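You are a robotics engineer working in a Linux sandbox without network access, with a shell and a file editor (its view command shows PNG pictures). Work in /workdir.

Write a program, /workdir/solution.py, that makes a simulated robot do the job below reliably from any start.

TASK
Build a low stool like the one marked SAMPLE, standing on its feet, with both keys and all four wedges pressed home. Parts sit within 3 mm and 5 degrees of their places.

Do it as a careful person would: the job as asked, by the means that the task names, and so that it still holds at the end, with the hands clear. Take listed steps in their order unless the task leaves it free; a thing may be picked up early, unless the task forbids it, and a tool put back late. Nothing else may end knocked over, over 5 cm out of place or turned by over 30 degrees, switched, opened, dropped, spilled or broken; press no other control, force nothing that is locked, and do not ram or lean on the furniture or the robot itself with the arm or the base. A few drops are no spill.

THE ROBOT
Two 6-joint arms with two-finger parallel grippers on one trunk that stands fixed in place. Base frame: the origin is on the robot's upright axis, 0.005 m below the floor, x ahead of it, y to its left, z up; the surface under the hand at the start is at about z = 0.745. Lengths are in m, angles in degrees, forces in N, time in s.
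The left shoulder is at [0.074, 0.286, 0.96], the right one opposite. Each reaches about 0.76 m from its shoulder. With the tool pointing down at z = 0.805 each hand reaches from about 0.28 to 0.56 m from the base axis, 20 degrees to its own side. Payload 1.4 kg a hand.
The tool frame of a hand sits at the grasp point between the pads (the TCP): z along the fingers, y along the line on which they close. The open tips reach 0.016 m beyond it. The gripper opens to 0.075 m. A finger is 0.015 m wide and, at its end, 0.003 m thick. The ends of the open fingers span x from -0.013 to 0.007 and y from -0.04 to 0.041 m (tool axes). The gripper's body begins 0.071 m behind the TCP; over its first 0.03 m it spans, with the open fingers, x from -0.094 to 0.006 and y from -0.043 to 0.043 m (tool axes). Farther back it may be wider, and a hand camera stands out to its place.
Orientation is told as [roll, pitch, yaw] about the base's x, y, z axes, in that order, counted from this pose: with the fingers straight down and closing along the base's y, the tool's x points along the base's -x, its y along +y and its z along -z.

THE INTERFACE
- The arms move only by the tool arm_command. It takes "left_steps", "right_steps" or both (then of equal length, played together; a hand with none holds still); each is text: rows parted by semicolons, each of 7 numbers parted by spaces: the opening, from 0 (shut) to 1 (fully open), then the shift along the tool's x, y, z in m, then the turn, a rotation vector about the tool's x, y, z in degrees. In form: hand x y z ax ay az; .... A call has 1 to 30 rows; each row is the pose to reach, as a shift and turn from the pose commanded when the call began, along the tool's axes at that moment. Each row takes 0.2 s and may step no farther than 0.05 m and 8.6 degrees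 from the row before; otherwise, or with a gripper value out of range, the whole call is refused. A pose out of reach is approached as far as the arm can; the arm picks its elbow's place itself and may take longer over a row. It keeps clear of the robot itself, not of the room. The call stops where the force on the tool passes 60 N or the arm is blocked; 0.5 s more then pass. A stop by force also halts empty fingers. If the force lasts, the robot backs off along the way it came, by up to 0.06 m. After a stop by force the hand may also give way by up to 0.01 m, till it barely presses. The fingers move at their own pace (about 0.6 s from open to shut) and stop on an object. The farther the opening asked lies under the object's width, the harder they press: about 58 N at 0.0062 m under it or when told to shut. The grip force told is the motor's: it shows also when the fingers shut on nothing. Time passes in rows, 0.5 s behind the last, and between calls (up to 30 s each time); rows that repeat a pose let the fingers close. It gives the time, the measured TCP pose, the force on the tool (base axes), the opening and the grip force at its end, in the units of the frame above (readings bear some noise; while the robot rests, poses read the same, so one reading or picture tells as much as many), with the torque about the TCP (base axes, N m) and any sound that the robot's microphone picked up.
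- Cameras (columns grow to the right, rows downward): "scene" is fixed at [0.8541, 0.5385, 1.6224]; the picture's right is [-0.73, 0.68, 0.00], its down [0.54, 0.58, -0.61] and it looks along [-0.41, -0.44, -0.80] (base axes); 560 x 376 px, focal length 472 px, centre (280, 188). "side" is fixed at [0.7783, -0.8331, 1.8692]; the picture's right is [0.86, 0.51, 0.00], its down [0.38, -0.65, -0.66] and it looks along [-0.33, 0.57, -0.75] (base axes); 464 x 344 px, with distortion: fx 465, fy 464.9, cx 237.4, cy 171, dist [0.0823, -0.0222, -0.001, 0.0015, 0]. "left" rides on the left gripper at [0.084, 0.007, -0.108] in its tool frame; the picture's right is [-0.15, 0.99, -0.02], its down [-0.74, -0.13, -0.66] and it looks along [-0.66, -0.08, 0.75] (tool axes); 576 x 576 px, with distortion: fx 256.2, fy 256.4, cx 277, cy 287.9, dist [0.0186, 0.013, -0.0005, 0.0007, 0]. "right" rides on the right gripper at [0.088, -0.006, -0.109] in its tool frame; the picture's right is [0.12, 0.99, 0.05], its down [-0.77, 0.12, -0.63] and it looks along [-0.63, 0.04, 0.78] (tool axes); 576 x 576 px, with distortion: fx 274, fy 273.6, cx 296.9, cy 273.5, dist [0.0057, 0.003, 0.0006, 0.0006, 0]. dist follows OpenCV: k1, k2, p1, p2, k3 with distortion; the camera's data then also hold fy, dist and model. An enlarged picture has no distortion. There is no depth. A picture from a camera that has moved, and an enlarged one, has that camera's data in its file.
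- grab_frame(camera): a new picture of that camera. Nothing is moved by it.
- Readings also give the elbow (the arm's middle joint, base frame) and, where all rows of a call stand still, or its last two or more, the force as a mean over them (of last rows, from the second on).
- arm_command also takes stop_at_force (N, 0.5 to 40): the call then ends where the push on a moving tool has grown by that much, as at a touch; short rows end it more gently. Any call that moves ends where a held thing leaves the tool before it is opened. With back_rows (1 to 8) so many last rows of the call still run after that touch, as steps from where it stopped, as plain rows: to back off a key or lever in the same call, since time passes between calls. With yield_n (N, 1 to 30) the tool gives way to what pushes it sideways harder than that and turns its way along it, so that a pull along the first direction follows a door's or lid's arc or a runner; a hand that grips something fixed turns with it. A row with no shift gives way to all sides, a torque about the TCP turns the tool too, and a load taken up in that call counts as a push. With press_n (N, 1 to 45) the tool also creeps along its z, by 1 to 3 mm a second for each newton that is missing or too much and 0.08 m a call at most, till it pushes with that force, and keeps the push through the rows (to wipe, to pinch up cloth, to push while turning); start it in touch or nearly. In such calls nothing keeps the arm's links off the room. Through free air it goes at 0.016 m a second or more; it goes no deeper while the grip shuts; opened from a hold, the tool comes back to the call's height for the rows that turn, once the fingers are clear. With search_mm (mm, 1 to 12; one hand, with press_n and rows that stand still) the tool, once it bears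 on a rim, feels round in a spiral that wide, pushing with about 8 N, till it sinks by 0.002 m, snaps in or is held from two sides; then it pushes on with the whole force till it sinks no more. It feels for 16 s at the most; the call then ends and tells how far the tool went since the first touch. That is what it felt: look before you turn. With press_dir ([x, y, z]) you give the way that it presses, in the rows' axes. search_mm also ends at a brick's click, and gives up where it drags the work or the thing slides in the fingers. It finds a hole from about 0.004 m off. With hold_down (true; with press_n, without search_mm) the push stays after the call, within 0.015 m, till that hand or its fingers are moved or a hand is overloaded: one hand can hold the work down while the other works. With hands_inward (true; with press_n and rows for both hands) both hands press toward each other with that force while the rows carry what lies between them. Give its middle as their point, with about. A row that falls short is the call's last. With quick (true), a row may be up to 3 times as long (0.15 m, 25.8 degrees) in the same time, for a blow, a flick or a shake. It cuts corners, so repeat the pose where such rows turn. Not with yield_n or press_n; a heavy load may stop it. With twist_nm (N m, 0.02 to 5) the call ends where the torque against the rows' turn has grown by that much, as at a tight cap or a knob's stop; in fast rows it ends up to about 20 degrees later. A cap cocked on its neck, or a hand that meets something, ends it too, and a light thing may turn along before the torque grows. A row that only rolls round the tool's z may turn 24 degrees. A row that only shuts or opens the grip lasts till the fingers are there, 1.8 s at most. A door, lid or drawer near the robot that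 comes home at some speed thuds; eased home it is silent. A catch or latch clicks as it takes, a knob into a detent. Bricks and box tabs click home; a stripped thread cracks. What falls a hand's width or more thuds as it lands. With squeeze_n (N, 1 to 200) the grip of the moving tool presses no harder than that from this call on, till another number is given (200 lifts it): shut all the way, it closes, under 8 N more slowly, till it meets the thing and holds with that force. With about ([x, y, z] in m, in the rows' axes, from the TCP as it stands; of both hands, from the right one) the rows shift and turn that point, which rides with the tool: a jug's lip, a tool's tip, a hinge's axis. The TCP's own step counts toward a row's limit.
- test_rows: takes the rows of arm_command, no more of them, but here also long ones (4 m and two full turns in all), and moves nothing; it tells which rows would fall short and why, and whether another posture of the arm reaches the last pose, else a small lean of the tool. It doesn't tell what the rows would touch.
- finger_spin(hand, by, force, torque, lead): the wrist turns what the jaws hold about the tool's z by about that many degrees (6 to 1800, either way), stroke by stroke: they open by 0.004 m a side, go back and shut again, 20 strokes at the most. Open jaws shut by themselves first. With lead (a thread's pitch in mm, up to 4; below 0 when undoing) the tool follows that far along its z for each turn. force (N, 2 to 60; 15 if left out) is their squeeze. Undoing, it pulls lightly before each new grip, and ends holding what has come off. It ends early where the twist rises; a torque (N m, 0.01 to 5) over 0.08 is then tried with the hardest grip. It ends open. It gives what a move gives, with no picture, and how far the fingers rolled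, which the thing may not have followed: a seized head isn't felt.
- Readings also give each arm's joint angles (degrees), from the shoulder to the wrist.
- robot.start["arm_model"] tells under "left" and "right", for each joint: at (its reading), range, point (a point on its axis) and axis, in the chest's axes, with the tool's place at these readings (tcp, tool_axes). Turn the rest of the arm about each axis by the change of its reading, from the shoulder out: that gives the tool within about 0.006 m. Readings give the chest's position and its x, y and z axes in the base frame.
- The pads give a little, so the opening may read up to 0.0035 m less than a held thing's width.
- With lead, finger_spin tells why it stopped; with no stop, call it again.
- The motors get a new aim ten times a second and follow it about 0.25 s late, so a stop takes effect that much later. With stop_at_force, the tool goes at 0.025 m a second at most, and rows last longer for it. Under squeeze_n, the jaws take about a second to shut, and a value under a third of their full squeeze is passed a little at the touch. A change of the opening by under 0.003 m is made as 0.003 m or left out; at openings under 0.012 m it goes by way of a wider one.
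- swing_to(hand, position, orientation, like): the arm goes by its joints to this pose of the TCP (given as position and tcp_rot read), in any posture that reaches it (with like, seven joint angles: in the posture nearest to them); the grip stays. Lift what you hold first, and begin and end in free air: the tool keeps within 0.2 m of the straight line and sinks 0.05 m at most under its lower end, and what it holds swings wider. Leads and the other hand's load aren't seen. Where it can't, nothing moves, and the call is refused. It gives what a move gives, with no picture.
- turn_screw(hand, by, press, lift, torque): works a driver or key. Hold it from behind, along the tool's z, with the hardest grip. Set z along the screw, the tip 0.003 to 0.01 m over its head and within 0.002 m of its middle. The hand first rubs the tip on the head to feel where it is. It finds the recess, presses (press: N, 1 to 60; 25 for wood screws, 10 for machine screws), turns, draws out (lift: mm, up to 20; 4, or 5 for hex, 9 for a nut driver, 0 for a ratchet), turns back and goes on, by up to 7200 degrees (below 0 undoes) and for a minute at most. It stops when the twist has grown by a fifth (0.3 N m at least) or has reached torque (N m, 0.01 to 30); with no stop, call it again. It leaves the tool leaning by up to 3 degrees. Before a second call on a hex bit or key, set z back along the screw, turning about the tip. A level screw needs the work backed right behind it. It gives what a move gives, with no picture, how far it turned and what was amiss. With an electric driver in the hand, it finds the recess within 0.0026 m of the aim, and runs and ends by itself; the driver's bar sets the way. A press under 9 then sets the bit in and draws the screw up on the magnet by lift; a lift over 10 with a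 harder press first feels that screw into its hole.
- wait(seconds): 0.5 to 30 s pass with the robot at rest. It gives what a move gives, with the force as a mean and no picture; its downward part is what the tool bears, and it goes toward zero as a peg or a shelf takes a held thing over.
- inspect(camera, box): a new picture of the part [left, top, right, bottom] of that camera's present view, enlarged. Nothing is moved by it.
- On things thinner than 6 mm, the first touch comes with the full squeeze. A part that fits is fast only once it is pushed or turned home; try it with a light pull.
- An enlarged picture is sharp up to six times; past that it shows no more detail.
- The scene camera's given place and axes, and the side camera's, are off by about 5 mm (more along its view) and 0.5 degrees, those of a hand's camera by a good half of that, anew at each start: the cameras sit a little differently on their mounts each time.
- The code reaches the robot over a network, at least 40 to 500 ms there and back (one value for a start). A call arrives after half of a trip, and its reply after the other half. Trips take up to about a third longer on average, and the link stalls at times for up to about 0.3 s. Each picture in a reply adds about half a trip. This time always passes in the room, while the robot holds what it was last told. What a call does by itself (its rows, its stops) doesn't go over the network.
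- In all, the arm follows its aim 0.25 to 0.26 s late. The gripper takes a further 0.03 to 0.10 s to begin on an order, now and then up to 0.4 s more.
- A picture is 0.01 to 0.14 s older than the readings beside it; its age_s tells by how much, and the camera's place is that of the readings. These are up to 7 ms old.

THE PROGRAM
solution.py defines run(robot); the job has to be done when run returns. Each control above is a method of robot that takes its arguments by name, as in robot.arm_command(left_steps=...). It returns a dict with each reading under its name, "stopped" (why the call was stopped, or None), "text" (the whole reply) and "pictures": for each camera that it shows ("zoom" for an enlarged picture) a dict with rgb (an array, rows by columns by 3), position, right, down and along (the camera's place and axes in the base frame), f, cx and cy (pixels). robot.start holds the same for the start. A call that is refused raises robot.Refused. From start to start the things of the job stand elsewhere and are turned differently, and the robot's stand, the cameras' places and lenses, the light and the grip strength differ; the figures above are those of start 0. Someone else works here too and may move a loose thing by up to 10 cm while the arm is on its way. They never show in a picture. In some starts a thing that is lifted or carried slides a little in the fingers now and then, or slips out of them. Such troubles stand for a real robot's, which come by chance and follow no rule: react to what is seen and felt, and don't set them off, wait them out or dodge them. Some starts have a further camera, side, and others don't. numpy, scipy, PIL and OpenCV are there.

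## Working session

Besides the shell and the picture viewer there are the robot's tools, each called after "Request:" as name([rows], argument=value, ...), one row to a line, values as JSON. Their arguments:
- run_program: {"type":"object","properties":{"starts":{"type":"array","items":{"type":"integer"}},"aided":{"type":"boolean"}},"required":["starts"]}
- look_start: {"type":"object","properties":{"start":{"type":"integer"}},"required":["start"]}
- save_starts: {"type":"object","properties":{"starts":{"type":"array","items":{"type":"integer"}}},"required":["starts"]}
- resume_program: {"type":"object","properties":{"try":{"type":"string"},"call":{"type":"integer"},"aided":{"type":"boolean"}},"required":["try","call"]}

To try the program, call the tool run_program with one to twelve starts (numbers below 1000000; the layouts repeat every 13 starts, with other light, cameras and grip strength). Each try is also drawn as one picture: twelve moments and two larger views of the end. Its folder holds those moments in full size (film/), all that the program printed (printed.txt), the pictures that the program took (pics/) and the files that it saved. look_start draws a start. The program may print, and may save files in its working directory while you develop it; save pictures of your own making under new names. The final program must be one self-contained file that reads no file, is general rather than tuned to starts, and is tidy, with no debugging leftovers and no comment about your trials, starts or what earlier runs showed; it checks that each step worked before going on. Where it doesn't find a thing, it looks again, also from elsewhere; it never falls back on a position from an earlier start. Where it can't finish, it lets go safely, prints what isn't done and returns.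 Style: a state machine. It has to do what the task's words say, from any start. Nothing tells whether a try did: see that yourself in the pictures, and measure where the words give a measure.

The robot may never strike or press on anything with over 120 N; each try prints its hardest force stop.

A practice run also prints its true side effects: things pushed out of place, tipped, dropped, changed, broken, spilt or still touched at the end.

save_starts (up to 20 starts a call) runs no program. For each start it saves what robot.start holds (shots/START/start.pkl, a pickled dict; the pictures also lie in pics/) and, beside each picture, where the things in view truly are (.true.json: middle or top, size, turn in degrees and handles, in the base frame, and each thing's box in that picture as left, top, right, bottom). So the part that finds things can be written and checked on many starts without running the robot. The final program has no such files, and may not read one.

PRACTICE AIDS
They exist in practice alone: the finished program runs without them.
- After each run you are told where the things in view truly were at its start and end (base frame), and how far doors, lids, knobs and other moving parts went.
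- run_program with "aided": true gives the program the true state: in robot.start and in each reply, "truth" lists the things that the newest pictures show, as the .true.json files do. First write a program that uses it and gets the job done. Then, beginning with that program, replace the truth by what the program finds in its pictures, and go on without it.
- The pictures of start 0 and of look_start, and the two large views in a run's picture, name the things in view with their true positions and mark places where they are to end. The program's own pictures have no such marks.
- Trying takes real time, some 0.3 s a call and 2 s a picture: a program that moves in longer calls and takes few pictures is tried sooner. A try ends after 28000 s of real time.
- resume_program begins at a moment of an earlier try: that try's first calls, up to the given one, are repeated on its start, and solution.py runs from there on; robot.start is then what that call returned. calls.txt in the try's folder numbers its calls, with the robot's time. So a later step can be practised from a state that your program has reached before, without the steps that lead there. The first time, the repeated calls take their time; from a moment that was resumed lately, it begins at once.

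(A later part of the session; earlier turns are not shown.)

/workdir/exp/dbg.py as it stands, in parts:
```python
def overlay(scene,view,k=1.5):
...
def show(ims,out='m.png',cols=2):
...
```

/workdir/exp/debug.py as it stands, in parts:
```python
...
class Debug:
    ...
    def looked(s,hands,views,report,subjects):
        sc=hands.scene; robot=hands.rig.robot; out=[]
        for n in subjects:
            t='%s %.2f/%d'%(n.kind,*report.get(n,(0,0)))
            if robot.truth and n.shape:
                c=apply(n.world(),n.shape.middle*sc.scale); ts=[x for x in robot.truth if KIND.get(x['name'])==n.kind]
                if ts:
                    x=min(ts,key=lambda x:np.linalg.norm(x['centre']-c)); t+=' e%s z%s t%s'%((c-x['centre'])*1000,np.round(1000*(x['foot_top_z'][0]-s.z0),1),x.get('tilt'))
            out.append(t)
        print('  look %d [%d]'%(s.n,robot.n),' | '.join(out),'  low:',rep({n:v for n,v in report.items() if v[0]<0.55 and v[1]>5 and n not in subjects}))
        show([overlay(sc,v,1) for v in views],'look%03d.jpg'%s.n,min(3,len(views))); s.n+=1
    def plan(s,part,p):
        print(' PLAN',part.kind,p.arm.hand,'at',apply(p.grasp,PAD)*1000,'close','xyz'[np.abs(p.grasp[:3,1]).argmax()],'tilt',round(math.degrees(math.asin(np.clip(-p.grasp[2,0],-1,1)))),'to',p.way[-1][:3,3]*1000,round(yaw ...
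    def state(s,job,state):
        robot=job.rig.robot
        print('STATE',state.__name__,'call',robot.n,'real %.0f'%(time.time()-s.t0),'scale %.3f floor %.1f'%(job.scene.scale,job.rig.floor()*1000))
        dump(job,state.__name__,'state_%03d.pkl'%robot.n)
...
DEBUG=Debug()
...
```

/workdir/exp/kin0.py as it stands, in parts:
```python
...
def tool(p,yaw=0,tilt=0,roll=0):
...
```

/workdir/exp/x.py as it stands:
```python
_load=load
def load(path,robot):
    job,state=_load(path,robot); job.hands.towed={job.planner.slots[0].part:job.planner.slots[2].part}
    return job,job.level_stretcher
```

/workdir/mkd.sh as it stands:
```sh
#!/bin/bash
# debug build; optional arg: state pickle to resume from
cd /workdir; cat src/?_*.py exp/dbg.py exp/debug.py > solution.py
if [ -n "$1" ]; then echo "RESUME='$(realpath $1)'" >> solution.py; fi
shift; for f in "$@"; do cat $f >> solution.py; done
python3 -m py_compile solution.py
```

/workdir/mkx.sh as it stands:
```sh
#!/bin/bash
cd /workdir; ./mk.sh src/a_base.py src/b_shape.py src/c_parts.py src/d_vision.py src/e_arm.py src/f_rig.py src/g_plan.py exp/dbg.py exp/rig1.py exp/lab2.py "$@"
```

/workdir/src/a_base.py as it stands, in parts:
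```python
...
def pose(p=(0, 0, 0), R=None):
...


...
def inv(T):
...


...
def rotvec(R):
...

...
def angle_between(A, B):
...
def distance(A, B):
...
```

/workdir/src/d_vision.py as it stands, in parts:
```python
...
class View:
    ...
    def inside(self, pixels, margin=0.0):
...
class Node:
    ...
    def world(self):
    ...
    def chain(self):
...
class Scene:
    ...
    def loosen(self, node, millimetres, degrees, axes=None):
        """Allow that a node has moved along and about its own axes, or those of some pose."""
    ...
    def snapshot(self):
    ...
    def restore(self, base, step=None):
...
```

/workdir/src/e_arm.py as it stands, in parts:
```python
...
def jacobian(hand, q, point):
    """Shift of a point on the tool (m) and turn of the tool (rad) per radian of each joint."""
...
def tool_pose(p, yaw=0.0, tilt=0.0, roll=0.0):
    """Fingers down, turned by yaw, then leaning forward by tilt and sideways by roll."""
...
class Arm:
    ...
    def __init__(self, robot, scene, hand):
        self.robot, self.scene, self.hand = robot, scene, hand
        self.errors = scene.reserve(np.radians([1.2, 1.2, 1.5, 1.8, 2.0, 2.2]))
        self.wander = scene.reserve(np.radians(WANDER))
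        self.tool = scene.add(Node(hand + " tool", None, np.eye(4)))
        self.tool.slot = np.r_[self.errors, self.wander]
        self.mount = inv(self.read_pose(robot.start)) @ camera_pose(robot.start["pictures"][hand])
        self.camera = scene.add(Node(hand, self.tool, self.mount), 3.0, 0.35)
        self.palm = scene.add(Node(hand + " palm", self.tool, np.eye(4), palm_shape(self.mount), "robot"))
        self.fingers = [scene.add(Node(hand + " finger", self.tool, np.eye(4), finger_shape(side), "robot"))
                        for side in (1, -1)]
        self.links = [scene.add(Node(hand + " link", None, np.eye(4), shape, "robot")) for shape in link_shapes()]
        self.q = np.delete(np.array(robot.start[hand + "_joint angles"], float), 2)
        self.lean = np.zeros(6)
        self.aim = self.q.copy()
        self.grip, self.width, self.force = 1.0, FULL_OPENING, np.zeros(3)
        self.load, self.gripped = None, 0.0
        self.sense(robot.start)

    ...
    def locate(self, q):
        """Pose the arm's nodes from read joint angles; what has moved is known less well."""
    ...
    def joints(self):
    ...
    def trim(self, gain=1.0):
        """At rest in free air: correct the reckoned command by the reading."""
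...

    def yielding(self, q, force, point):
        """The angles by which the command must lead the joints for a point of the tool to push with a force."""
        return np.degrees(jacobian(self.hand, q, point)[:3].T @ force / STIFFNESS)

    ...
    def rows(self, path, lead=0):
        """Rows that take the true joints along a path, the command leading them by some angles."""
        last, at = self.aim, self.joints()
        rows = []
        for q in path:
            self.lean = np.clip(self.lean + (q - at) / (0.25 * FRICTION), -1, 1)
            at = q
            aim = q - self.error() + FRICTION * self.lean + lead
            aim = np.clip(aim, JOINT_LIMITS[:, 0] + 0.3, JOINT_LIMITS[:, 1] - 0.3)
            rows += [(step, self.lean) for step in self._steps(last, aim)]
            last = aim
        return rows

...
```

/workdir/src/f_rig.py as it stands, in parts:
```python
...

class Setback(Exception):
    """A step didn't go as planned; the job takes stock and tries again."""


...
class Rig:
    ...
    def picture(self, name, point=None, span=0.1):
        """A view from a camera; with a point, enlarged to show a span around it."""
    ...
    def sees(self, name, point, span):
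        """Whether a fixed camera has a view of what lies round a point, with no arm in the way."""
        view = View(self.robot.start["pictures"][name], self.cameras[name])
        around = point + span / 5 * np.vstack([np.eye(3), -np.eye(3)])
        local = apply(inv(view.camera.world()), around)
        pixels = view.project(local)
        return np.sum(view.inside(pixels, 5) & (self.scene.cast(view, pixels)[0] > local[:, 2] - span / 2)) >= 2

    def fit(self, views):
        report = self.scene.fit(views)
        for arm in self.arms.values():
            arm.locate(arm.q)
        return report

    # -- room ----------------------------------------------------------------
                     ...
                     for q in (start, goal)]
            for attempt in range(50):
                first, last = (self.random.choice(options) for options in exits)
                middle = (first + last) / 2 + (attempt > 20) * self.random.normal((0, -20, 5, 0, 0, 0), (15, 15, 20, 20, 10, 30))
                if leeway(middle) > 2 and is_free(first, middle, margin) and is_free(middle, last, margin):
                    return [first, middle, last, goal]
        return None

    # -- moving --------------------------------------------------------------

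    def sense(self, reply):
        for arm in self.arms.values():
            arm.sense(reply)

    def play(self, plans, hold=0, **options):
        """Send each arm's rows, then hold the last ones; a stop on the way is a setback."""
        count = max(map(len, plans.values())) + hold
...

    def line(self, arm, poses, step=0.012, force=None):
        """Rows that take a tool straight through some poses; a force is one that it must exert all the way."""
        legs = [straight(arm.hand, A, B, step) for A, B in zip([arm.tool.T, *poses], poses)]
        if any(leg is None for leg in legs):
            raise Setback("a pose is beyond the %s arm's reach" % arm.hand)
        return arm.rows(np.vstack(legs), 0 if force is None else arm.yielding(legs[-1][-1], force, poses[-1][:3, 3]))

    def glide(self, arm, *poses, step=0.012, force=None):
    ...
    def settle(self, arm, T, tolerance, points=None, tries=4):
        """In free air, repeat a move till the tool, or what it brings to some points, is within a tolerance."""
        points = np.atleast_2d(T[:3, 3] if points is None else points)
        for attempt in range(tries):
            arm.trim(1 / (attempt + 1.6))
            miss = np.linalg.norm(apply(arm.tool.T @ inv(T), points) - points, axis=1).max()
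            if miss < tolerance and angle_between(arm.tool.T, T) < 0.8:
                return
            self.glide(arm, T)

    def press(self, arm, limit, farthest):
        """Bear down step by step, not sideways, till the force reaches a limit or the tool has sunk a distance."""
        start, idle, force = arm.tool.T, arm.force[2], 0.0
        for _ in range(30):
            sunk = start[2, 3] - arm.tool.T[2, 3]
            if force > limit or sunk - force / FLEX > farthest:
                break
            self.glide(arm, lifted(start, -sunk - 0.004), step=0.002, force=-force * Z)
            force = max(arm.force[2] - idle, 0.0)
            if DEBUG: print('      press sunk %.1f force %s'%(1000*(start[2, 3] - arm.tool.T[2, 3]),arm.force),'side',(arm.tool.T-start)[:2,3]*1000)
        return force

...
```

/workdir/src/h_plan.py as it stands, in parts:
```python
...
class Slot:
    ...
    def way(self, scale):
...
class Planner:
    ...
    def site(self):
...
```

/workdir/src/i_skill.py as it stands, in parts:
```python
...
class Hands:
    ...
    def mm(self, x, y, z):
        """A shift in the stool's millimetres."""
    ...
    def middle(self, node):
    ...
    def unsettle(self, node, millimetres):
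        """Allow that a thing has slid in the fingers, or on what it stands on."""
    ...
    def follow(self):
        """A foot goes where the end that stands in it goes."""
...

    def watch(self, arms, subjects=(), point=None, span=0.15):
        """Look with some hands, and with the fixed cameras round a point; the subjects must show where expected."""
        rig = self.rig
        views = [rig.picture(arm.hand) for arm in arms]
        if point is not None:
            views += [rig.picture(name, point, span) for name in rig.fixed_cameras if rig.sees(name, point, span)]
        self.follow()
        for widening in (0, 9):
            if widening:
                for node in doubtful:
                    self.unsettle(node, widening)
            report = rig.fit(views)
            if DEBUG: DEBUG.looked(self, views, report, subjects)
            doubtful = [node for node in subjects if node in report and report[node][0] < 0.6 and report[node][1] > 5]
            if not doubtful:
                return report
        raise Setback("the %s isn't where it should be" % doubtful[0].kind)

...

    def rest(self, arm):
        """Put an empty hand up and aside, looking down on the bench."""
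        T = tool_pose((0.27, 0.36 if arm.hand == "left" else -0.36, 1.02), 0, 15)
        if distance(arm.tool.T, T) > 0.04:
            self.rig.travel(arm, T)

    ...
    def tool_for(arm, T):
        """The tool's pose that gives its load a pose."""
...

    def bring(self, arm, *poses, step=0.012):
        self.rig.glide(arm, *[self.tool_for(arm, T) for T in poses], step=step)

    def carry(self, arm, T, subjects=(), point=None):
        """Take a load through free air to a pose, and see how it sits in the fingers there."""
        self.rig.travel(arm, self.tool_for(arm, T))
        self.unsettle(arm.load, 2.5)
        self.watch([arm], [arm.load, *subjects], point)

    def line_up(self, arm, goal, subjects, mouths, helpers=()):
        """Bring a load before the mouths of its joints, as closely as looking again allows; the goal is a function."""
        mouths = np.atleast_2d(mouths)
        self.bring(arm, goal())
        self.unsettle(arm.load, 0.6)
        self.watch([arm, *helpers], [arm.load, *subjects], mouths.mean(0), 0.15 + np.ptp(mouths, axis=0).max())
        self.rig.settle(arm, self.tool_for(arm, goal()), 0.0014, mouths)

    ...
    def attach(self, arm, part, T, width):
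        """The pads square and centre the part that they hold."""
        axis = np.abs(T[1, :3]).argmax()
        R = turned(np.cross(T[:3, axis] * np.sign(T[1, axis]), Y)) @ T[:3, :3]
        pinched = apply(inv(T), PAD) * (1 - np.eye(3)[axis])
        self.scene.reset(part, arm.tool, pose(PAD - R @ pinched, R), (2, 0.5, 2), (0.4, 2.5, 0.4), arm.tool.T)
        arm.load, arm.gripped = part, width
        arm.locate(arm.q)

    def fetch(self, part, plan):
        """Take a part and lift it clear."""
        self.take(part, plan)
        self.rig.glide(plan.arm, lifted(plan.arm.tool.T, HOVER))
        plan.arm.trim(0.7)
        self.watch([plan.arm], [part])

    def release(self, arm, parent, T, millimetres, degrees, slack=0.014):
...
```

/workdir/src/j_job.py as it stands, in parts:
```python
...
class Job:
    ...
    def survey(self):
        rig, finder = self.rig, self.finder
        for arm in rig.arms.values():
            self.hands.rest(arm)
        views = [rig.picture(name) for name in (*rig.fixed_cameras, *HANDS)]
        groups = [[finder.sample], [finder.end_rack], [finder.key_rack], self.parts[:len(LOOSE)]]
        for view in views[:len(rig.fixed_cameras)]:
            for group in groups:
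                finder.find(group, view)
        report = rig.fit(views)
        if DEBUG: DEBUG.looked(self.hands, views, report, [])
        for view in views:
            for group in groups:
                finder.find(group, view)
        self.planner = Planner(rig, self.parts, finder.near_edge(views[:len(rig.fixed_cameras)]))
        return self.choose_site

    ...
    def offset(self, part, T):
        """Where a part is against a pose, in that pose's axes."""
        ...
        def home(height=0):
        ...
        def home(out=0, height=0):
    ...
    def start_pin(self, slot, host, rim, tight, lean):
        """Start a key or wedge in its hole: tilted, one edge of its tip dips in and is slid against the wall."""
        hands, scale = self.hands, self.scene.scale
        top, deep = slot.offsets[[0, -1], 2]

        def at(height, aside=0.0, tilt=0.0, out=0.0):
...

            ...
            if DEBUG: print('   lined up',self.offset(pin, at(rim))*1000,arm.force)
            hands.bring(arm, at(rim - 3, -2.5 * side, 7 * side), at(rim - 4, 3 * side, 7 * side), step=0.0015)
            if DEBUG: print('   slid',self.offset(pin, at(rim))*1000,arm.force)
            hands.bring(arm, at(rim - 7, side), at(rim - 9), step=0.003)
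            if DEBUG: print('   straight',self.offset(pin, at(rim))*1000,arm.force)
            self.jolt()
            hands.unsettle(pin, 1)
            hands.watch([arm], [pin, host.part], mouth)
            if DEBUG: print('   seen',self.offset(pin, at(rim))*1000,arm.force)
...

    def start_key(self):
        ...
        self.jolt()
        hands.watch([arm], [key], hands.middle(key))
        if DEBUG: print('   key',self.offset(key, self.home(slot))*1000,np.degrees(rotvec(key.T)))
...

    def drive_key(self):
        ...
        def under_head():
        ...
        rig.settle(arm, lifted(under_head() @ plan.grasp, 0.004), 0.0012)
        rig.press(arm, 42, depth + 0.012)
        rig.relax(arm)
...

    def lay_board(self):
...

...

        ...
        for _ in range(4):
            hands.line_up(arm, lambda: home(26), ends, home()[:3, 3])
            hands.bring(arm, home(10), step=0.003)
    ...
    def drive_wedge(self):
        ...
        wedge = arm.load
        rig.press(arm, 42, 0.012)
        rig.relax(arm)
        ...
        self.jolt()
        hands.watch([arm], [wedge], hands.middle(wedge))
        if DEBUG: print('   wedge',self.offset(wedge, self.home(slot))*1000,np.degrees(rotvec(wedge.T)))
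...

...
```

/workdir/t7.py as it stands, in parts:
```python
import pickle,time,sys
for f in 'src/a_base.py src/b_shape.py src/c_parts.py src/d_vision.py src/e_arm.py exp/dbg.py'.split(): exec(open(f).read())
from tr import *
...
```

View /workdir/m.png

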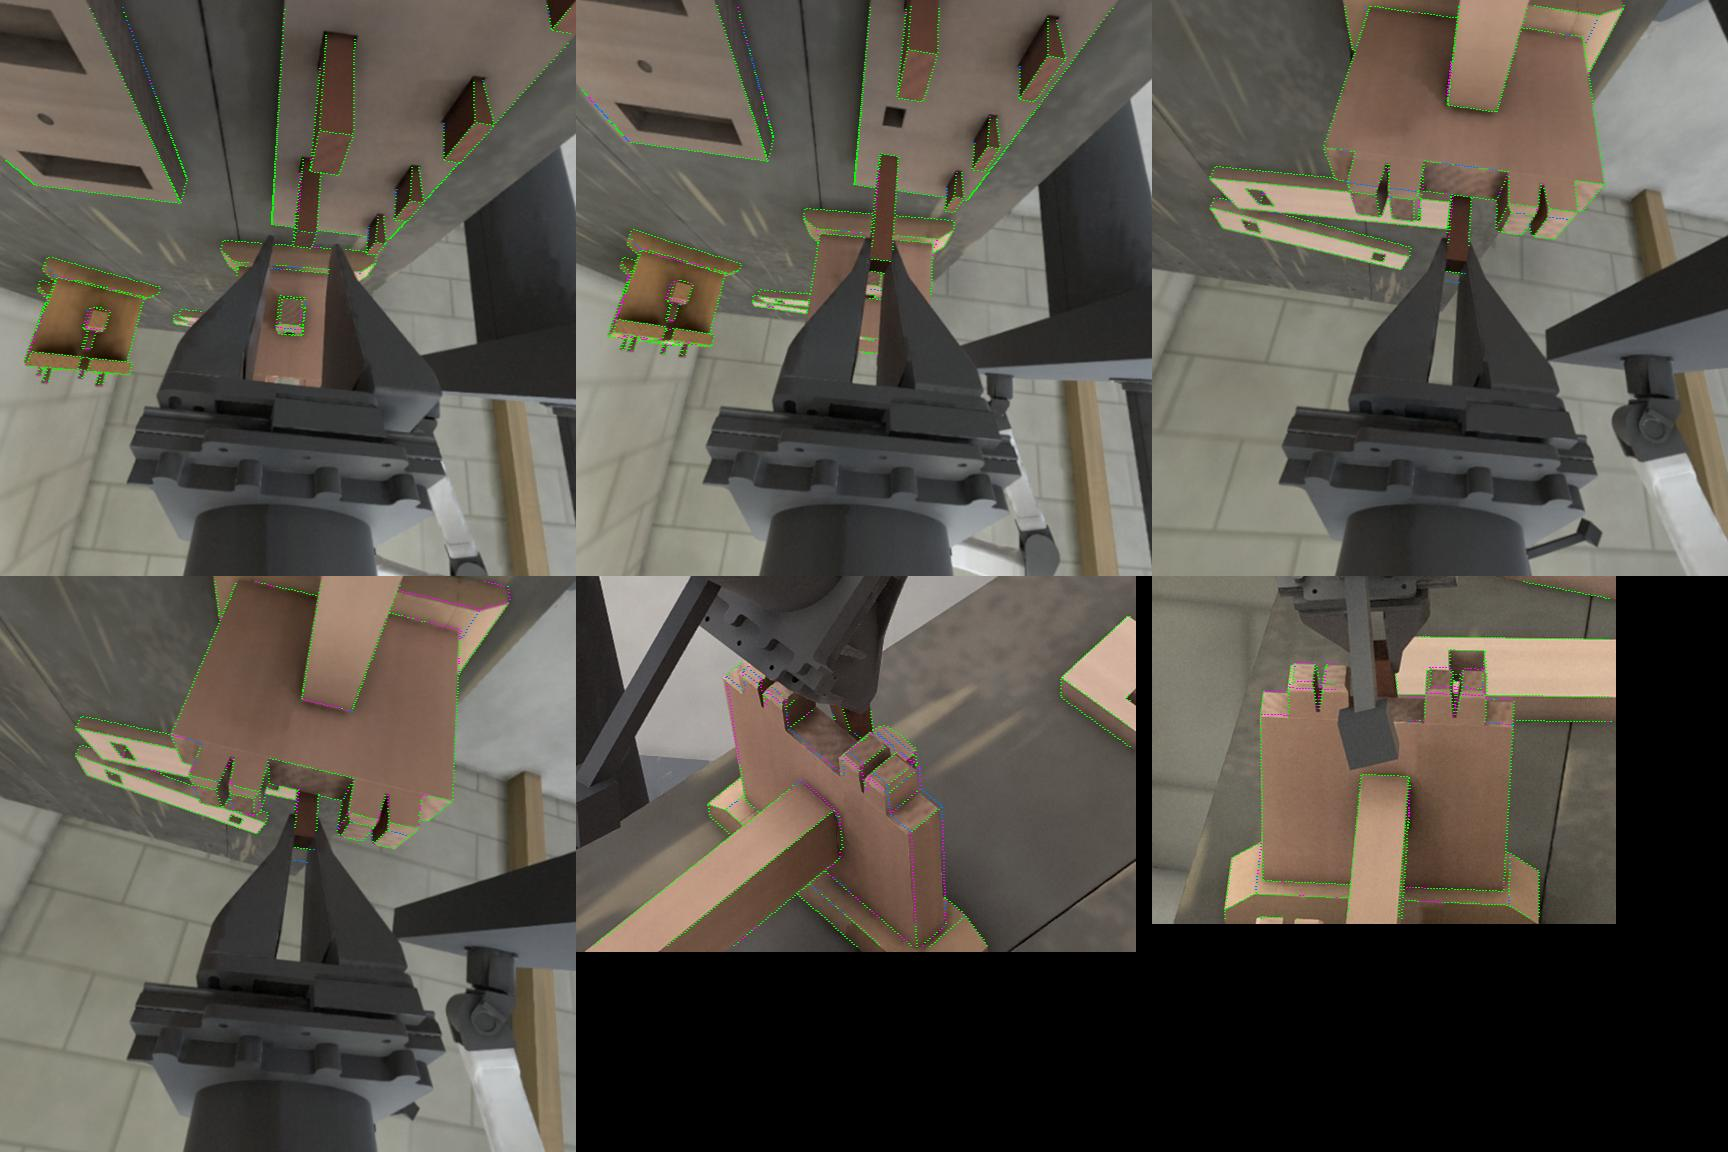

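```bash
cd /workdir && python3 - <<'EOF'
p='src/f_rig.py'; s=open(p).read()
s=s.replace('''        """Whether a fixed camera has a view of what lies round a point, with no arm in the way."""
''','''        """Whether a camera has a view of what lies round a point, with no arm in the way."""
''')
s=s.replace("return np.sum(view.inside(pixels, 5) & (self","return np.sum(view.inside(pixels, 5) & (local[:, 2] > 0.03) & (self")
s=s.replace('''            arm.trim(1 / (attempt + 1.6))
''','''            if arm.force[2] > TOUCH:
                raise Setback("the %s hand bears on something" % arm.hand)
            arm.trim(1 / (attempt + 1.6))
''')
s=s.replace('''class Setback(''','''TOUCH = 10.0  # an upward force beyond what the joints' friction makes up


class Setback(''').replace("# ----\n\n\nTOUCH","# ----\n\nTOUCH")
s=s.replace('''    def fit(self, views):
        report = self.scene.fit(views)
        for arm in self.arms.values():
            arm.locate(arm.q)
        return report
''','''    def fit(self, views, suspects=(), loosen=None):
        """Fit the scene to some views; a suspect is taken to have moved only if that clearly suits them better."""
        scene = self.scene
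        before, prior = scene.snapshot(), scene.cov.copy()
        report = scene.fit(views)
        for node in suspects:
            share, weight = report.get(node, (1, 0))
            if share < 0.93:
                after, cov = scene.snapshot(), scene.cov
                scene.restore(before)
                scene.cov = prior.copy()
                loosen(node)
                wider = scene.cov.copy()
                other = scene.fit(views)
                if DEBUG: DEBUG.moved(self,node,report,other,after)
                if other.get(node, (0, 0))[0] > share + 0.04 + 1.5 / weight:
                    report, prior = other, wider
                else:
                    scene.restore(after)
                    scene.cov = cov
        for arm in self.arms.values():
            arm.locate(arm.q)
        return report
''')
open(p,'w').write(s)

p='src/i_skill.py'; s=open(p).read()
a=s.index("    def watch("); b=s.index("    # -- moving")
s=s[:a]+'''    def shove(self, node):
        """Allow that a thing, with all that it is built into, has been shifted well."""
        root = next(link for link in node.chain() if link.parent.parent is None)
        self.unsettle(root, 6)
        if root is not node:
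            self.scene.loosen(node, 1.5, 1.5)

    def watch(self, arms, subjects=(), point=None, span=0.15):
        """Look with some hands, and closely round a point with all cameras; the subjects must show where expected."""
        rig = self.rig
        views = [rig.picture(arm.hand) for arm in arms]
        if point is not None:
            views += [rig.picture(name, point, span) for name, camera in rig.cameras.items()
                      if distance(camera.world(), pose(point)) > 1.1 * span and rig.sees(name, point, span)]
        self.follow()
        report = rig.fit(views, subjects, self.shove)
        if DEBUG: DEBUG.looked(self, views, report, subjects)
        for node in subjects:
            share, weight = report.get(node, (1, 0))
            if share < 0.55 and weight > 5:
                raise Setback("the %s isn't where it should be" % node.kind)
        return report

'''+s[b:]
s=s.replace('''        """Put an empty hand up and aside, looking down on the bench."""
        T = tool_pose((0.27, 0.36 if arm.hand == "left" else -0.36, 1.02), 0, 15)
        if distance(arm.tool.T, T) > 0.04:
''','''        """Put an empty hand up and aside, looking toward the middle of the bench."""
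        side = 1 if arm.hand == "left" else -1
        T = tool_pose((0.29, 0.34 * side, 1.02), -turn * side, 15)
        if distance(arm.tool.T, T) > 0.04 or angle_between(arm.tool.T, T) > 10:
''').replace("def rest(self, arm):","def rest(self, arm, turn=45):")
s=s.replace('''    def carry(self, arm, T, subjects=(), point=None):''','''    def carry(self, arm, T, subjects=()):''')
s=s.replace('''        self.unsettle(arm.load, 2.5)
        self.watch([arm], [arm.load, *subjects], point)
''','''        self.unsettle(arm.load, 0.4)
        self.examine(arm, arm.load, subjects)
''')
s=s.replace('''    # -- moving ---''','''    def examine(self, arm, part, subjects=()):
        """Look at a part with one hand; at a small one also closely."""
        small = part.shape.radius < 0.05
        return self.watch([arm], [part, *subjects], self.middle(part) if small else None, 0.1)

    # -- moving ---''')
s=s.replace("self.unsettle(arm.load, 0.6)","self.unsettle(arm.load, 0.3)").replace("0.15 + np.ptp(mouths","0.12 + np.ptp(mouths")
s=s.replace("(2, 0.5, 2), (0.4, 2.5, 0.4)","(1.2, 0.5, 1.2), (0.4, 2, 0.4)")
s=s.replace("        self.watch([plan.arm], [part])\n","        self.examine(plan.arm, part)\n")
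open(p,'w').write(s)
p='src/j_job.py'; s=open(p).read()
s=s.replace("""        for arm in rig.arms.values():
            self.hands.rest(arm)
        views""","""        for arm in rig.arms.values():
            self.hands.rest(arm, 0)
        views""")
s=s.replace("hands.line_up(arm, lambda: home(26), ends, home()[:3, 3])","hands.line_up(arm, lambda: home(26), ends, [(home(20) @ hands.mm(x, 0, 0))[:3, 3] for x in (-95, 95)])")
s=s.replace("hands.watch([arm], [key], hands.middle(key))","hands.examine(arm, key)").replace("hands.watch([arm], [wedge], hands.middle(wedge))","hands.examine(arm, wedge)")
open(p,'w').write(s)
p='exp/debug.py'; s=open(p).read()
s=s.replace("'real %.0f'%(time.time()-s.t0)","'real %.0f cpu %.0f'%(time.time()-s.t0,time.process_time())")
s=s.replace("    def plan(s,","""    def moved(s,rig,node,a,b,after):
        sa,w=a[node]; sb=b.get(node,(0,0))[0]
        if sb>sa+0.04+1.5/w:
            D=inv(after[0][rig.scene.nodes.index(node)])@node.T
            print('   MOVED',node.kind,'in',node.parent.kind,'%.2f->%.2f/%d'%(sa,sb,w),D[:3,3]*1000,np.degrees(rotvec(D)))
    def plan(s,""")
s=s.replace("show([overlay(sc,v,1) for v in views]","show([np.pad(o,((0,576-o.shape[0]),(0,576-o.shape[1]),(0,0))) for o in (overlay(sc,v,1)[:576,:576] for v in views)]")
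s=s.replace("print('  look %d [%d]'%(s.n,robot.n),","print('  look %d [%d] %s'%(s.n,robot.n,''.join(v.camera.kind[:2].replace('le','L').replace('ri','R').replace('sc','c').replace('si','s') for v in views)),")
open(p,'w').write(s)
EOF
./mkd.sh runs/023_start1/state_188.pkl; head -3 runs/023_start1/calls.txt; tail -2 runs/023_start1/calls.txt
```

```text
1 3.0 s arm_command
2 5.2 s arm_command
3 5.3 s grab_frame
264 358.7 s inspect
265 358.8 s inspect
```

Request:
resume_program(try="023_start1", call=188, aided=true)

```text
start 1: the program crashed; ended at 362 s after 94 calls; force stops 0; side effects: st key0 is still touched; picture: runs/024_start1/film.png
truly, at the start (base frame, m): stool stretcher middle [0.504, -0.264, 0.759], turned -7.0 degrees; stool end middle [0.541, -0.368, 0.812], turned -95.0 degrees; stool foot middle [0.591, -0.017, 0.75], turned 129.0 degrees; seat board middle [0.538, 0.144, 0.747], turned 3.0 degrees; tusk key middle [0.407, -0.385, 0.772], turned -95.0 degrees; stool end middle [0.534, -0.443, 0.812], turned -95.0 degrees; stool foot middle [0.631, 0.421, 0.75], turned 98.0 degrees; seat board middle [0.588, 0.245, 0.747], turned 165.0 degrees; tusk key middle [0.402, -0.441, 0.772], turned -95.0 degrees; tenon wedge middle [0.36, -0.336, 0.763], turned -95.0 degrees; tenon wedge middle [0.356, -0.381, 0.763], turned -95.0 degrees; tenon wedge middle [0.351, -0.426, 0.763], turned -95.0 degrees; tenon wedge middle [0.347, -0.471, 0.763], turned -95.0 degrees
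truly, at the end (base frame, m): stool stretcher middle [0.414, -0.133, 0.812], turned 90.0 degrees; stool end middle [0.414, -0.043, 0.814], turned -90.0 degrees; stool foot middle [0.413, -0.044, 0.75], turned 90.0 degrees; seat board middle [0.538, 0.144, 0.747], turned 3.0 degrees; tusk key middle [0.412, -0.024, 0.856], turned -91.0 degrees; stool end middle [0.414, -0.226, 0.814], turned -90.0 degrees; stool foot middle [0.414, -0.226, 0.75], turned 90.0 degrees; seat board middle [0.588, 0.245, 0.747], turned 165.0 degrees; tusk key middle [0.402, -0.441, 0.772], turned -95.0 degrees; tenon wedge middle [0.36, -0.336, 0.763], turned -95.0 degrees; tenon wedge middle [0.356, -0.381, 0.763], turned -95.0 degrees; tenon wedge middle [0.351, -0.426, 0.763], turned -95.0 degrees; tenon wedge middle [0.347, -0.471, 0.763], turned -95.0 degrees; sample stool middle [0.775, -0.018, 0.82], turned -133.0 degrees
/22 e[-0.3 -0.6  1.4] z87.0 t2 | stretcher 0.90/195 e[-2.5 -0.6  1.1] z52.0 t0   low: 
   seen [-1.5 -1.5  0.2] [ 1.9 -0.7 10.4]
  look 59 [236] RLRcs key 0.84/59 e[-1.  -0.3  1.9] z89.0 t8 | stretcher 0.94/226 e[-2.5  0.3  2.1] z53.0 t0   low: 
   lined up [-0.2  2.2  5.4] [-0.3  0.5 -1.7]
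   slid [-0.6  0.9 -0.1] [2.8 0.9 4.5]
   straight [-5.1  1.  -0.1] [-2.5 -2.6 11.4]
  look 60 [244] RLcs key 0.74/22 e[-0.4 -0.5  1.3] z87.0 t2 | stretcher 0.90/194 e[-2.5 -0.1  1.1] z52.0 t0   low: 
   seen [-2.3  2.7  0.2] [-2.5 -2.6 11.4]
  look 61 [250] RLRcs key 0.89/66 e[-0.5  0.4  1.9] z90.0 t8 | stretcher 0.93/236 e[-2.4 -0.1  2.1] z53.0 t0   low: 
   lined up [-0.2 -3.4  3.9] [-4.4 -1.7 -0.9]
   slid [-1.4 -3.  -0.5] [-5.2 -2.7  4.2]
   straight [-4.3 -1.9 -0.1] [ 1.5 -0.8 11.5]
  look 62 [256] RLcs key 0.77/24 e[-0.7 -0.1  1.3] z87.0 t2 | stretcher 0.90/185 e[-2.4 -0.8  1.2] z52.0 t0   low: 
   seen [-2.2 -1.1  0.2] [ 1.5 -0.8 11.5]
  look 63 [262] RLRcs key 0.87/60 e[-0.8 -0.7  1.4] z89.0 t8 | stretcher 0.93/226 e[-2.3  0.2  2.1] z53.0 t0   low: 
   lined up [0.5 3.3 4.7] [ 3.8  2.7 -0.1]
   slid [-0.6  1.6 -0.3] [2.8 0.7 3.8]
   straight [-5.2  0.7  0.2] [-1.  -2.3 13. ]
  look 64 [269] RLcs key 0.77/21 e[-0.2  0.1  1.3] z87.0 t2 | stretcher 0.89/192 e[-2.4 -0.4  1.1] z52.0 t0   low: 
   seen [-2.2  2.7  0.2] [-1.  -2.3 13. ]
  look 65 [275] RLRcs key 0.88/70 e[-0.1 -0.1  2.1] z90.0 t7 | stretcher 0.91/231 e[-2.3 -0.4  2.1] z53.0 t0   low: 
   lined up [ 0.2 -2.   4.9] [-0.2  0.2  0.5]
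   slid [-0.4 -2.7 -0.2] [-5.  -2.6  4.2]
   straight [-3.5 -2.3 -0. ] [ 1.5 -0.7 10.7]
  look 66 [282] RLcs key 0.80/26 e[-0.2 -0.7  1.3] z87.0 t2 | stretcher 0.90/186 e[-2.2 -0.3  1.1] z52.0 t0   low: 
   seen [-2.1 -1.9  0.2] [ 1.5 -0.7 10.7]
Traceback (most recent call last):
  File "solution.py", line 2383, in run
    job,state=load(RESUME,robot); job.run(state)
                                  ~~~~~~~^^^^^^^
  File "solution.py", line 1926, in run
    state = state()
  File "solution.py", line 2188, in start_key
    arm = self.start_pin(slot, planner.slots[3], 36, Y, 3 * np.sign(slot.place[0]))
  File "solution.py", line 2181, in start_pin
    raise Setback("the %s doesn't go into its hole" % slot.kind)
<run_path>.Setback: the key doesn't go into its hole
```

```bash
cd /workdir; cat runs/024_start1/printed.txt | cut -c1-200 | head -120
```

```text
STATE start_key call 188 real 97 cpu 3 scale 0.940 floor 739.6
 PLAN key right at [ 0.   0.  51.7] close y tilt 32 to [411.7 -30.3 818.6] -91
  look 51 [191] R key 0.93/24 e[-5.1  1.1  1.6] z4.0 t0   low: stretcher:0.38/13
  look 52 [193] R key 0.94/21 e[-5.1  1.1  1.6] z4.0 t0   low: stretcher:0.40/12
  look 53 [200] RLRc key 0.92/163 e[-6.1  0.5  1.8] z50.0 t0   low: 
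  look 54 [205] RLRc key 0.84/98 e[-1.  -0.4  1.6] z97.0 t5 | stretcher 0.83/122 e[-2.8  0.3  2. ] z53.0 t0   low: 
   MOVED stretcher in stool 0.81->0.92/223 [ 0.1  0.3 -0.1] [0.1 0.1 0.1]
  look 55 [211] RLRcs key 0.88/57 e[-0.3 -0.6  1.4] z92.0 t8 | stretcher 0.92/222 e[-2.4  0.1  2. ] z53.0 t0   low: 
   lined up [-0.2  1.8  5.5] [ 3.6  2.4 -0.2]
   slid [-1.4  2.  -0.1] [3.2 0.6 4. ]
   straight [-6.   1.   0.3] [-2.4 -2.8 13.2]
  look 56 [217] RLcs key 0.71/19 e[-0.3 -0.6  1.2] z87.0 t1 | stretcher 0.90/197 e[-2.5  0.1  1.1] z52.0 t0   low: 
   seen [-2.4  3.   0.2] [-2.4 -2.8 13.2]
  look 57 [223] RLRcs key 0.86/59 e[-0.3 -0.2  1.7] z89.0 t8 | stretcher 0.93/235 e[-2.5  0.1  2.1] z53.0 t0   low: 
   lined up [ 0.3 -2.5  4.3] [ 3.6  2.3 -0.4]
   slid [-1.  -2.4  0.2] [-5.  -2.4  4.2]
   straight [-4.  -2.2  0.2] [ 1.9 -0.7 10.4]
  look 58 [230] RLcs key 0.70/22 e[-0.3 -0.6  1.4] z87.0 t2 | stretcher 0.90/195 e[-2.5 -0.6  1.1] z52.0 t0   low: 
   seen [-1.5 -1.5  0.2] [ 1.9 -0.7 10.4]
  look 59 [236] RLRcs key 0.84/59 e[-1.  -0.3  1.9] z89.0 t8 | stretcher 0.94/226 e[-2.5  0.3  2.1] z53.0 t0   low: 
   lined up [-0.2  2.2  5.4] [-0.3  0.5 -1.7]
   slid [-0.6  0.9 -0.1] [2.8 0.9 4.5]
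   straight [-5.1  1.  -0.1] [-2.5 -2.6 11.4]
  look 60 [244] RLcs key 0.74/22 e[-0.4 -0.5  1.3] z87.0 t2 | stretcher 0.90/194 e[-2.5 -0.1  1.1] z52.0 t0   low: 
   seen [-2.3  2.7  0.2] [-2.5 -2.6 11.4]
  look 61 [250] RLRcs key 0.89/66 e[-0.5  0.4  1.9] z90.0 t8 | stretcher 0.93/236 e[-2.4 -0.1  2.1] z53.0 t0   low: 
   lined up [-0.2 -3.4  3.9] [-4.4 -1.7 -0.9]
   slid [-1.4 -3.  -0.5] [-5.2 -2.7  4.2]
   straight [-4.3 -1.9 -0.1] [ 1.5 -0.8 11.5]
  look 62 [256] RLcs key 0.77/24 e[-0.7 -0.1  1.3] z87.0 t2 | stretcher 0.90/185 e[-2.4 -0.8  1.2] z52.0 t0   low: 
   seen [-2.2 -1.1  0.2] [ 1.5 -0.8 11.5]
  look 63 [262] RLRcs key 0.87/60 e[-0.8 -0.7  1.4] z89.0 t8 | stretcher 0.93/226 e[-2.3  0.2  2.1] z53.0 t0   low: 
   lined up [0.5 3.3 4.7] [ 3.8  2.7 -0.1]
   slid [-0.6  1.6 -0.3] [2.8 0.7 3.8]
   straight [-5.2  0.7  0.2] [-1.  -2.3 13. ]
  look 64 [269] RLcs key 0.77/21 e[-0.2  0.1  1.3] z87.0 t2 | stretcher 0.89/192 e[-2.4 -0.4  1.1] z52.0 t0   low: 
   seen [-2.2  2.7  0.2] [-1.  -2.3 13. ]
  look 65 [275] RLRcs key 0.88/70 e[-0.1 -0.1  2.1] z90.0 t7 | stretcher 0.91/231 e[-2.3 -0.4  2.1] z53.0 t0   low: 
   lined up [ 0.2 -2.   4.9] [-0.2  0.2  0.5]
   slid [-0.4 -2.7 -0.2] [-5.  -2.6  4.2]
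   straight [-3.5 -2.3 -0. ] [ 1.5 -0.7 10.7]
  look 66 [282] RLcs key 0.80/26 e[-0.2 -0.7  1.3] z87.0 t2 | stretcher 0.90/186 e[-2.2 -0.3  1.1] z52.0 t0   low: 
   seen [-2.1 -1.9  0.2] [ 1.5 -0.7 10.7]
Traceback (most recent call last):
  File "solution.py", line 2383, in run
    job,state=load(RESUME,robot); job.run(state)
                                  ~~~~~~~^^^^^^^
  File "solution.py", line 1926, in run
    state = state()
  File "solution.py", line 2188, in start_key
    arm = self.start_pin(slot, planner.slots[3], 36, Y, 3 * np.sign(slot.place[0]))
  File "solution.py", line 2181, in start_pin
    raise Setback("the %s doesn't go into its hole" % slot.kind)
<run_path>.Setback: the key doesn't go into its hole
```

```bash
cd /workdir && python3 - <<'EOF'
p='src/i_skill.py'; s=open(p).read()
s=s.replace('''    def bring(self, arm, *poses, step=0.012):
        self.rig.glide(arm, *[self.tool_for(arm, T) for T in poses], step=step)
''','''    def bring(self, arm, *poses, step=0.012, force=None):
        """Take a load straight through some poses; a force is one that it must exert at its origin."""
        lead = 0 if force is None else arm.yielding(force, poses[-1][:3, 3])
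        self.rig.glide(arm, *[self.tool_for(arm, T) for T in poses], step=step, lead=lead)
''')
open(p,'w').write(s)
p='src/e_arm.py'; s=open(p).read()
s=s.replace('''    def yielding(self, q, force, point):''','''    def yielding(self, force, point):''').replace("jacobian(self.hand, q, point)[:3].T @ force","jacobian(self.hand, self.joints(), point)[:3].T @ force")
s=s.replace('''        """Rows that take the true joints along a path, the command leading them by some angles."""
        last, at = self.aim, self.joints()
        rows = []
        for q in path:
''','''        """Rows that take the true joints along a path, the command coming to lead them by some angles."""
        last, at = self.aim, self.joints()
        rows, leads, self.lead = [], np.linspace(self.lead, lead + np.zeros(6), len(path) + 1)[1:], lead
        for q, lead in zip(path, leads):
''')
s=s.replace("        self.lean = np.zeros(6)\n","        self.lean, self.lead = np.zeros(6), 0\n")
open(p,'w').write(s)
p='src/f_rig.py'; s=open(p).read()
s=s.replace('''    def line(self, arm, poses, step=0.012, force=None):
        """Rows that take a tool straight through some poses; a force is one that it must exert all the way."""''','''    def line(self, arm, poses, step, lead=0):
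        """Rows that take a tool straight through some poses."""''')
s=s.replace("0 if force is None else arm.yielding(legs[-1][-1], force, poses[-1][:3, 3]))","lead)")
s=s.replace('''step=0.012, force=None):
        self.play({arm: self.line(arm, poses, step, force)}, 2)''','''step=0.012, lead=0):
        self.play({arm: self.line(arm, poses, step, lead)}, 2)''')
s=s.replace("def press(self, arm, limit, farthest):","def press(self, arm, point, limit, farthest):")
s=s.replace("step=0.002, force=-force * Z)","step=0.002, lead=arm.yielding(-force * Z, point))")
open(p,'w').write(s)
p='src/j_job.py'; s=open(p).read()
a=s.index("            hands.bring(arm, at(rim - 3, -2.5"); b=s.index("            if DEBUG: print('   straight'")
s=s[:a]+'''            sideways = side * self.planner.site[:3, :3] @ tight
            hands.bring(arm, at(rim - 1.5, -2.5 * side, 7 * side), step=0.002)
            if DEBUG: print('   down',self.offset(pin, at(rim))*1000,arm.force)
            hands.bring(arm, at(rim - 0.7, 1.5 * side, 7 * side), step=0.0007, force=3 * sideways - 2.5 * Z)
            if DEBUG: print('   slid',self.offset(pin, at(rim))*1000,arm.force)
            hands.bring(arm, at(rim - 4, side, 2 * side), step=0.003, force=1.5 * sideways - 4 * Z)
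            if DEBUG: print('   in',self.offset(pin, at(rim))*1000,arm.force)
            hands.bring(arm, at(rim - 8), step=0.002, force=-5 * Z)
'''+s[b:]
s=s.replace("rig.press(arm, 42, depth + 0.012)","rig.press(arm, under_head()[:3, 3], 42, depth + 0.012)").replace("rig.press(arm, 42, 0.012)","rig.press(arm, hands.middle(wedge), 42, 0.012)")
s=s.replace("            hands.unsettle(pin, 1)\n","            hands.unsettle(pin, 0.5)\n")
open(p,'w').write(s)
EOF
echo "Arm.lead=0" > exp/x.py; ./mkd.sh runs/023_start1/state_188.pkl exp/x.py
```

```text
(no output)
```

Request:
resume_program(try="023_start1", call=188, aided=true)

```text
start 1: the program crashed; ended at 315 s after 47 calls; force stops 0; side effects: st key0 is still touched; picture: runs/025_start1/film.png
truly, at the start (base frame, m): stool stretcher middle [0.504, -0.264, 0.759], turned -7.0 degrees; stool end middle [0.541, -0.368, 0.812], turned -95.0 degrees; stool foot middle [0.591, -0.017, 0.75], turned 129.0 degrees; seat board middle [0.538, 0.144, 0.747], turned 3.0 degrees; tusk key middle [0.407, -0.385, 0.772], turned -95.0 degrees; stool end middle [0.534, -0.443, 0.812], turned -95.0 degrees; stool foot middle [0.631, 0.421, 0.75], turned 98.0 degrees; seat board middle [0.588, 0.245, 0.747], turned 165.0 degrees; tusk key middle [0.402, -0.441, 0.772], turned -95.0 degrees; tenon wedge middle [0.36, -0.336, 0.763], turned -95.0 degrees; tenon wedge middle [0.356, -0.381, 0.763], turned -95.0 degrees; tenon wedge middle [0.351, -0.426, 0.763], turned -95.0 degrees; tenon wedge middle [0.347, -0.471, 0.763], turned -95.0 degrees
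truly, at the end (base frame, m): stool stretcher middle [0.417, -0.136, 0.811], turned 88.0 degrees; stool end middle [0.42, -0.046, 0.814], turned -91.0 degrees; stool foot middle [0.42, -0.046, 0.75], turned 89.0 degrees; seat board middle [0.538, 0.144, 0.747], turned 3.0 degrees; tusk key middle [0.42, -0.029, 0.847], turned -90.0 degrees; stool end middle [0.413, -0.226, 0.814], turned -90.0 degrees; stool foot middle [0.414, -0.226, 0.75], turned 90.0 degrees; seat board middle [0.588, 0.245, 0.747], turned 165.0 degrees; tusk key middle [0.402, -0.441, 0.772], turned -95.0 degrees; tenon wedge middle [0.36, -0.336, 0.763], turned -95.0 degrees; tenon wedge middle [0.356, -0.381, 0.763], turned -95.0 degrees; tenon wedge middle [0.351, -0.426, 0.763], turned -95.0 degrees; tenon wedge middle [0.347, -0.471, 0.763], turned -95.0 degrees; sample stool middle [0.775, -0.018, 0.82], turned -133.0 degrees
7] close y tilt 32 to [411.7 -30.3 818.6] -91
  look 51 [191] R key 0.92/24 e[-5.1  1.1  1.6] z4.0 t0   low: stretcher:0.37/13
  look 52 [193] R key 0.90/21 e[-5.1  1.1  1.6] z4.0 t0   low: stretcher:0.42/12
  look 53 [201] RLRc key 0.91/160 e[-6.1  1.   1.5] z51.0 t0   low: 
   MOVED stretcher in stool 0.79->0.86/122 [ 0.2  0.4 -0.1] [0.3 0.1 0.1]
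  look 54 [206] RLRc key 0.73/92 e[-1.  -0.   1.8] z97.0 t5 | stretcher 0.86/121 e[-2.2  0.1  1.9] z53.0 t0   low: 
  look 55 [212] RLRcs key 0.87/58 e[-1.   0.1  1.8] z90.0 t8 | stretcher 0.91/222 e[-2.2  0.   1.8] z53.0 t0   low: 
   lined up [-0.   3.3  4.1] [3.5 2.6 0. ]
   down [-1.   4.4 -0.1] [ 0.4 -0.9 11.3]
   slid [-1.4 -1.  -0.7] [-0.1 -0.6  2.3]
   in [-4.2 -2.5 -0.3] [-3.  -3.2 12.5]
   straight [-4.8 -1.7 -0.9] [-4.5 -3.4 19. ]
   MOVED stretcher in stool 0.70->0.91/184 [-1.  -0.3  0.6] [-0.4 -0.5  0.2]
  look 56 [220] RLcs key 0.68/23 e[-0.5 -0.2  0.2] z87.0 t2 | stretcher 0.91/178 e[-1.8 -0.4  1.5] z52.0 t1   low: 
   seen [-1.2  0.3 -0.5] [-4.5 -3.4 19. ]
   MOVED key in right tool 0.76->0.89/61 [0.4 0.2 0.2] [ 0.2 -0.7 -0.2]
   MOVED stretcher in stool 0.85->0.93/230 [-0.6  0.1 -0.6] [ 0.1  0.4 -0.1]
  look 57 [226] RLRcs key 0.89/62 e[-0.9  0.2  1. ] z88.0 t8 | stretcher 0.93/233 e[-1.9 -0.7  1.9] z53.0 t0   low: 
   lined up [-0.  -3.   4.1] [4.7 2.9 0.1]
   down [-0.5 -4.3  0.7] [2.4 0.5 5.8]
   slid [ 1.2  7.8 -1.5] [-5.6 -1.6  0.5]
   in [-0.5  7.7 -3.7] [4.2 1.9 1.8]
   straight [-1.4  6.3 -8. ] [4.9 1.9 3.1]
  look 58 [235] RLcs key 0.51/11 e[-0.7 -0.5  1.2] z78.0 t3 | stretcher 0.90/201 e[-2.3  0.2  1.9] z53.0 t0   low: 
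Traceback (most recent call last):
  File "solution.py", line 2390, in run
    job,state=load(RESUME,robot); job.run(state)
                                  ~~~~~~~^^^^^^^
  File "solution.py", line 1928, in run
    state = state()
  File "solution.py", line 2195, in start_key
    arm = self.start_pin(slot, planner.slots[3], 36, Y, 3 * np.sign(slot.place[0]))
  File "solution.py", line 2184, in start_pin
    hands.watch([arm], [pin, host.part], mouth)
    ~~~~~~~~~~~^^^^^^^^^^^^^^^^^^^^^^^^^^^^^^^^
  File "solution.py", line 1782, in watch
    raise Setback("the %s isn't where it should be" % node.kind)
<run_path>.Setback: the key isn't where it should be
```

```bash
cd /workdir; cat runs/025_start1/printed.txt | cut -c1-200 | head -150
```

```text
STATE start_key call 188 real 0 cpu 3 scale 0.940 floor 739.6
 PLAN key right at [ 0.   0.  51.7] close y tilt 32 to [411.7 -30.3 818.6] -91
  look 51 [191] R key 0.92/24 e[-5.1  1.1  1.6] z4.0 t0   low: stretcher:0.37/13
  look 52 [193] R key 0.90/21 e[-5.1  1.1  1.6] z4.0 t0   low: stretcher:0.42/12
  look 53 [201] RLRc key 0.91/160 e[-6.1  1.   1.5] z51.0 t0   low: 
   MOVED stretcher in stool 0.79->0.86/122 [ 0.2  0.4 -0.1] [0.3 0.1 0.1]
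  look 54 [206] RLRc key 0.73/92 e[-1.  -0.   1.8] z97.0 t5 | stretcher 0.86/121 e[-2.2  0.1  1.9] z53.0 t0   low: 
  look 55 [212] RLRcs key 0.87/58 e[-1.   0.1  1.8] z90.0 t8 | stretcher 0.91/222 e[-2.2  0.   1.8] z53.0 t0   low: 
   lined up [-0.   3.3  4.1] [3.5 2.6 0. ]
   down [-1.   4.4 -0.1] [ 0.4 -0.9 11.3]
   slid [-1.4 -1.  -0.7] [-0.1 -0.6  2.3]
   in [-4.2 -2.5 -0.3] [-3.  -3.2 12.5]
   straight [-4.8 -1.7 -0.9] [-4.5 -3.4 19. ]
   MOVED stretcher in stool 0.70->0.91/184 [-1.  -0.3  0.6] [-0.4 -0.5  0.2]
  look 56 [220] RLcs key 0.68/23 e[-0.5 -0.2  0.2] z87.0 t2 | stretcher 0.91/178 e[-1.8 -0.4  1.5] z52.0 t1   low: 
   seen [-1.2  0.3 -0.5] [-4.5 -3.4 19. ]
   MOVED key in right tool 0.76->0.89/61 [0.4 0.2 0.2] [ 0.2 -0.7 -0.2]
   MOVED stretcher in stool 0.85->0.93/230 [-0.6  0.1 -0.6] [ 0.1  0.4 -0.1]
  look 57 [226] RLRcs key 0.89/62 e[-0.9  0.2  1. ] z88.0 t8 | stretcher 0.93/233 e[-1.9 -0.7  1.9] z53.0 t0   low: 
   lined up [-0.  -3.   4.1] [4.7 2.9 0.1]
   down [-0.5 -4.3  0.7] [2.4 0.5 5.8]
   slid [ 1.2  7.8 -1.5] [-5.6 -1.6  0.5]
   in [-0.5  7.7 -3.7] [4.2 1.9 1.8]
   straight [-1.4  6.3 -8. ] [4.9 1.9 3.1]
  look 58 [235] RLcs key 0.51/11 e[-0.7 -0.5  1.2] z78.0 t3 | stretcher 0.90/201 e[-2.3  0.2  1.9] z53.0 t0   low: 
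Traceback (most recent call last):
  File "solution.py", line 2390, in run
    job,state=load(RESUME,robot); job.run(state)
                                  ~~~~~~~^^^^^^^
  File "solution.py", line 1928, in run
    state = state()
  File "solution.py", line 2195, in start_key
    arm = self.start_pin(slot, planner.slots[3], 36, Y, 3 * np.sign(slot.place[0]))
  File "solution.py", line 2184, in start_pin
    hands.watch([arm], [pin, host.part], mouth)
    ~~~~~~~~~~~^^^^^^^^^^^^^^^^^^^^^^^^^^^^^^^^
  File "solution.py", line 1782, in watch
    raise Setback("the %s isn't where it should be" % node.kind)
<run_path>.Setback: the key isn't where it should be
```

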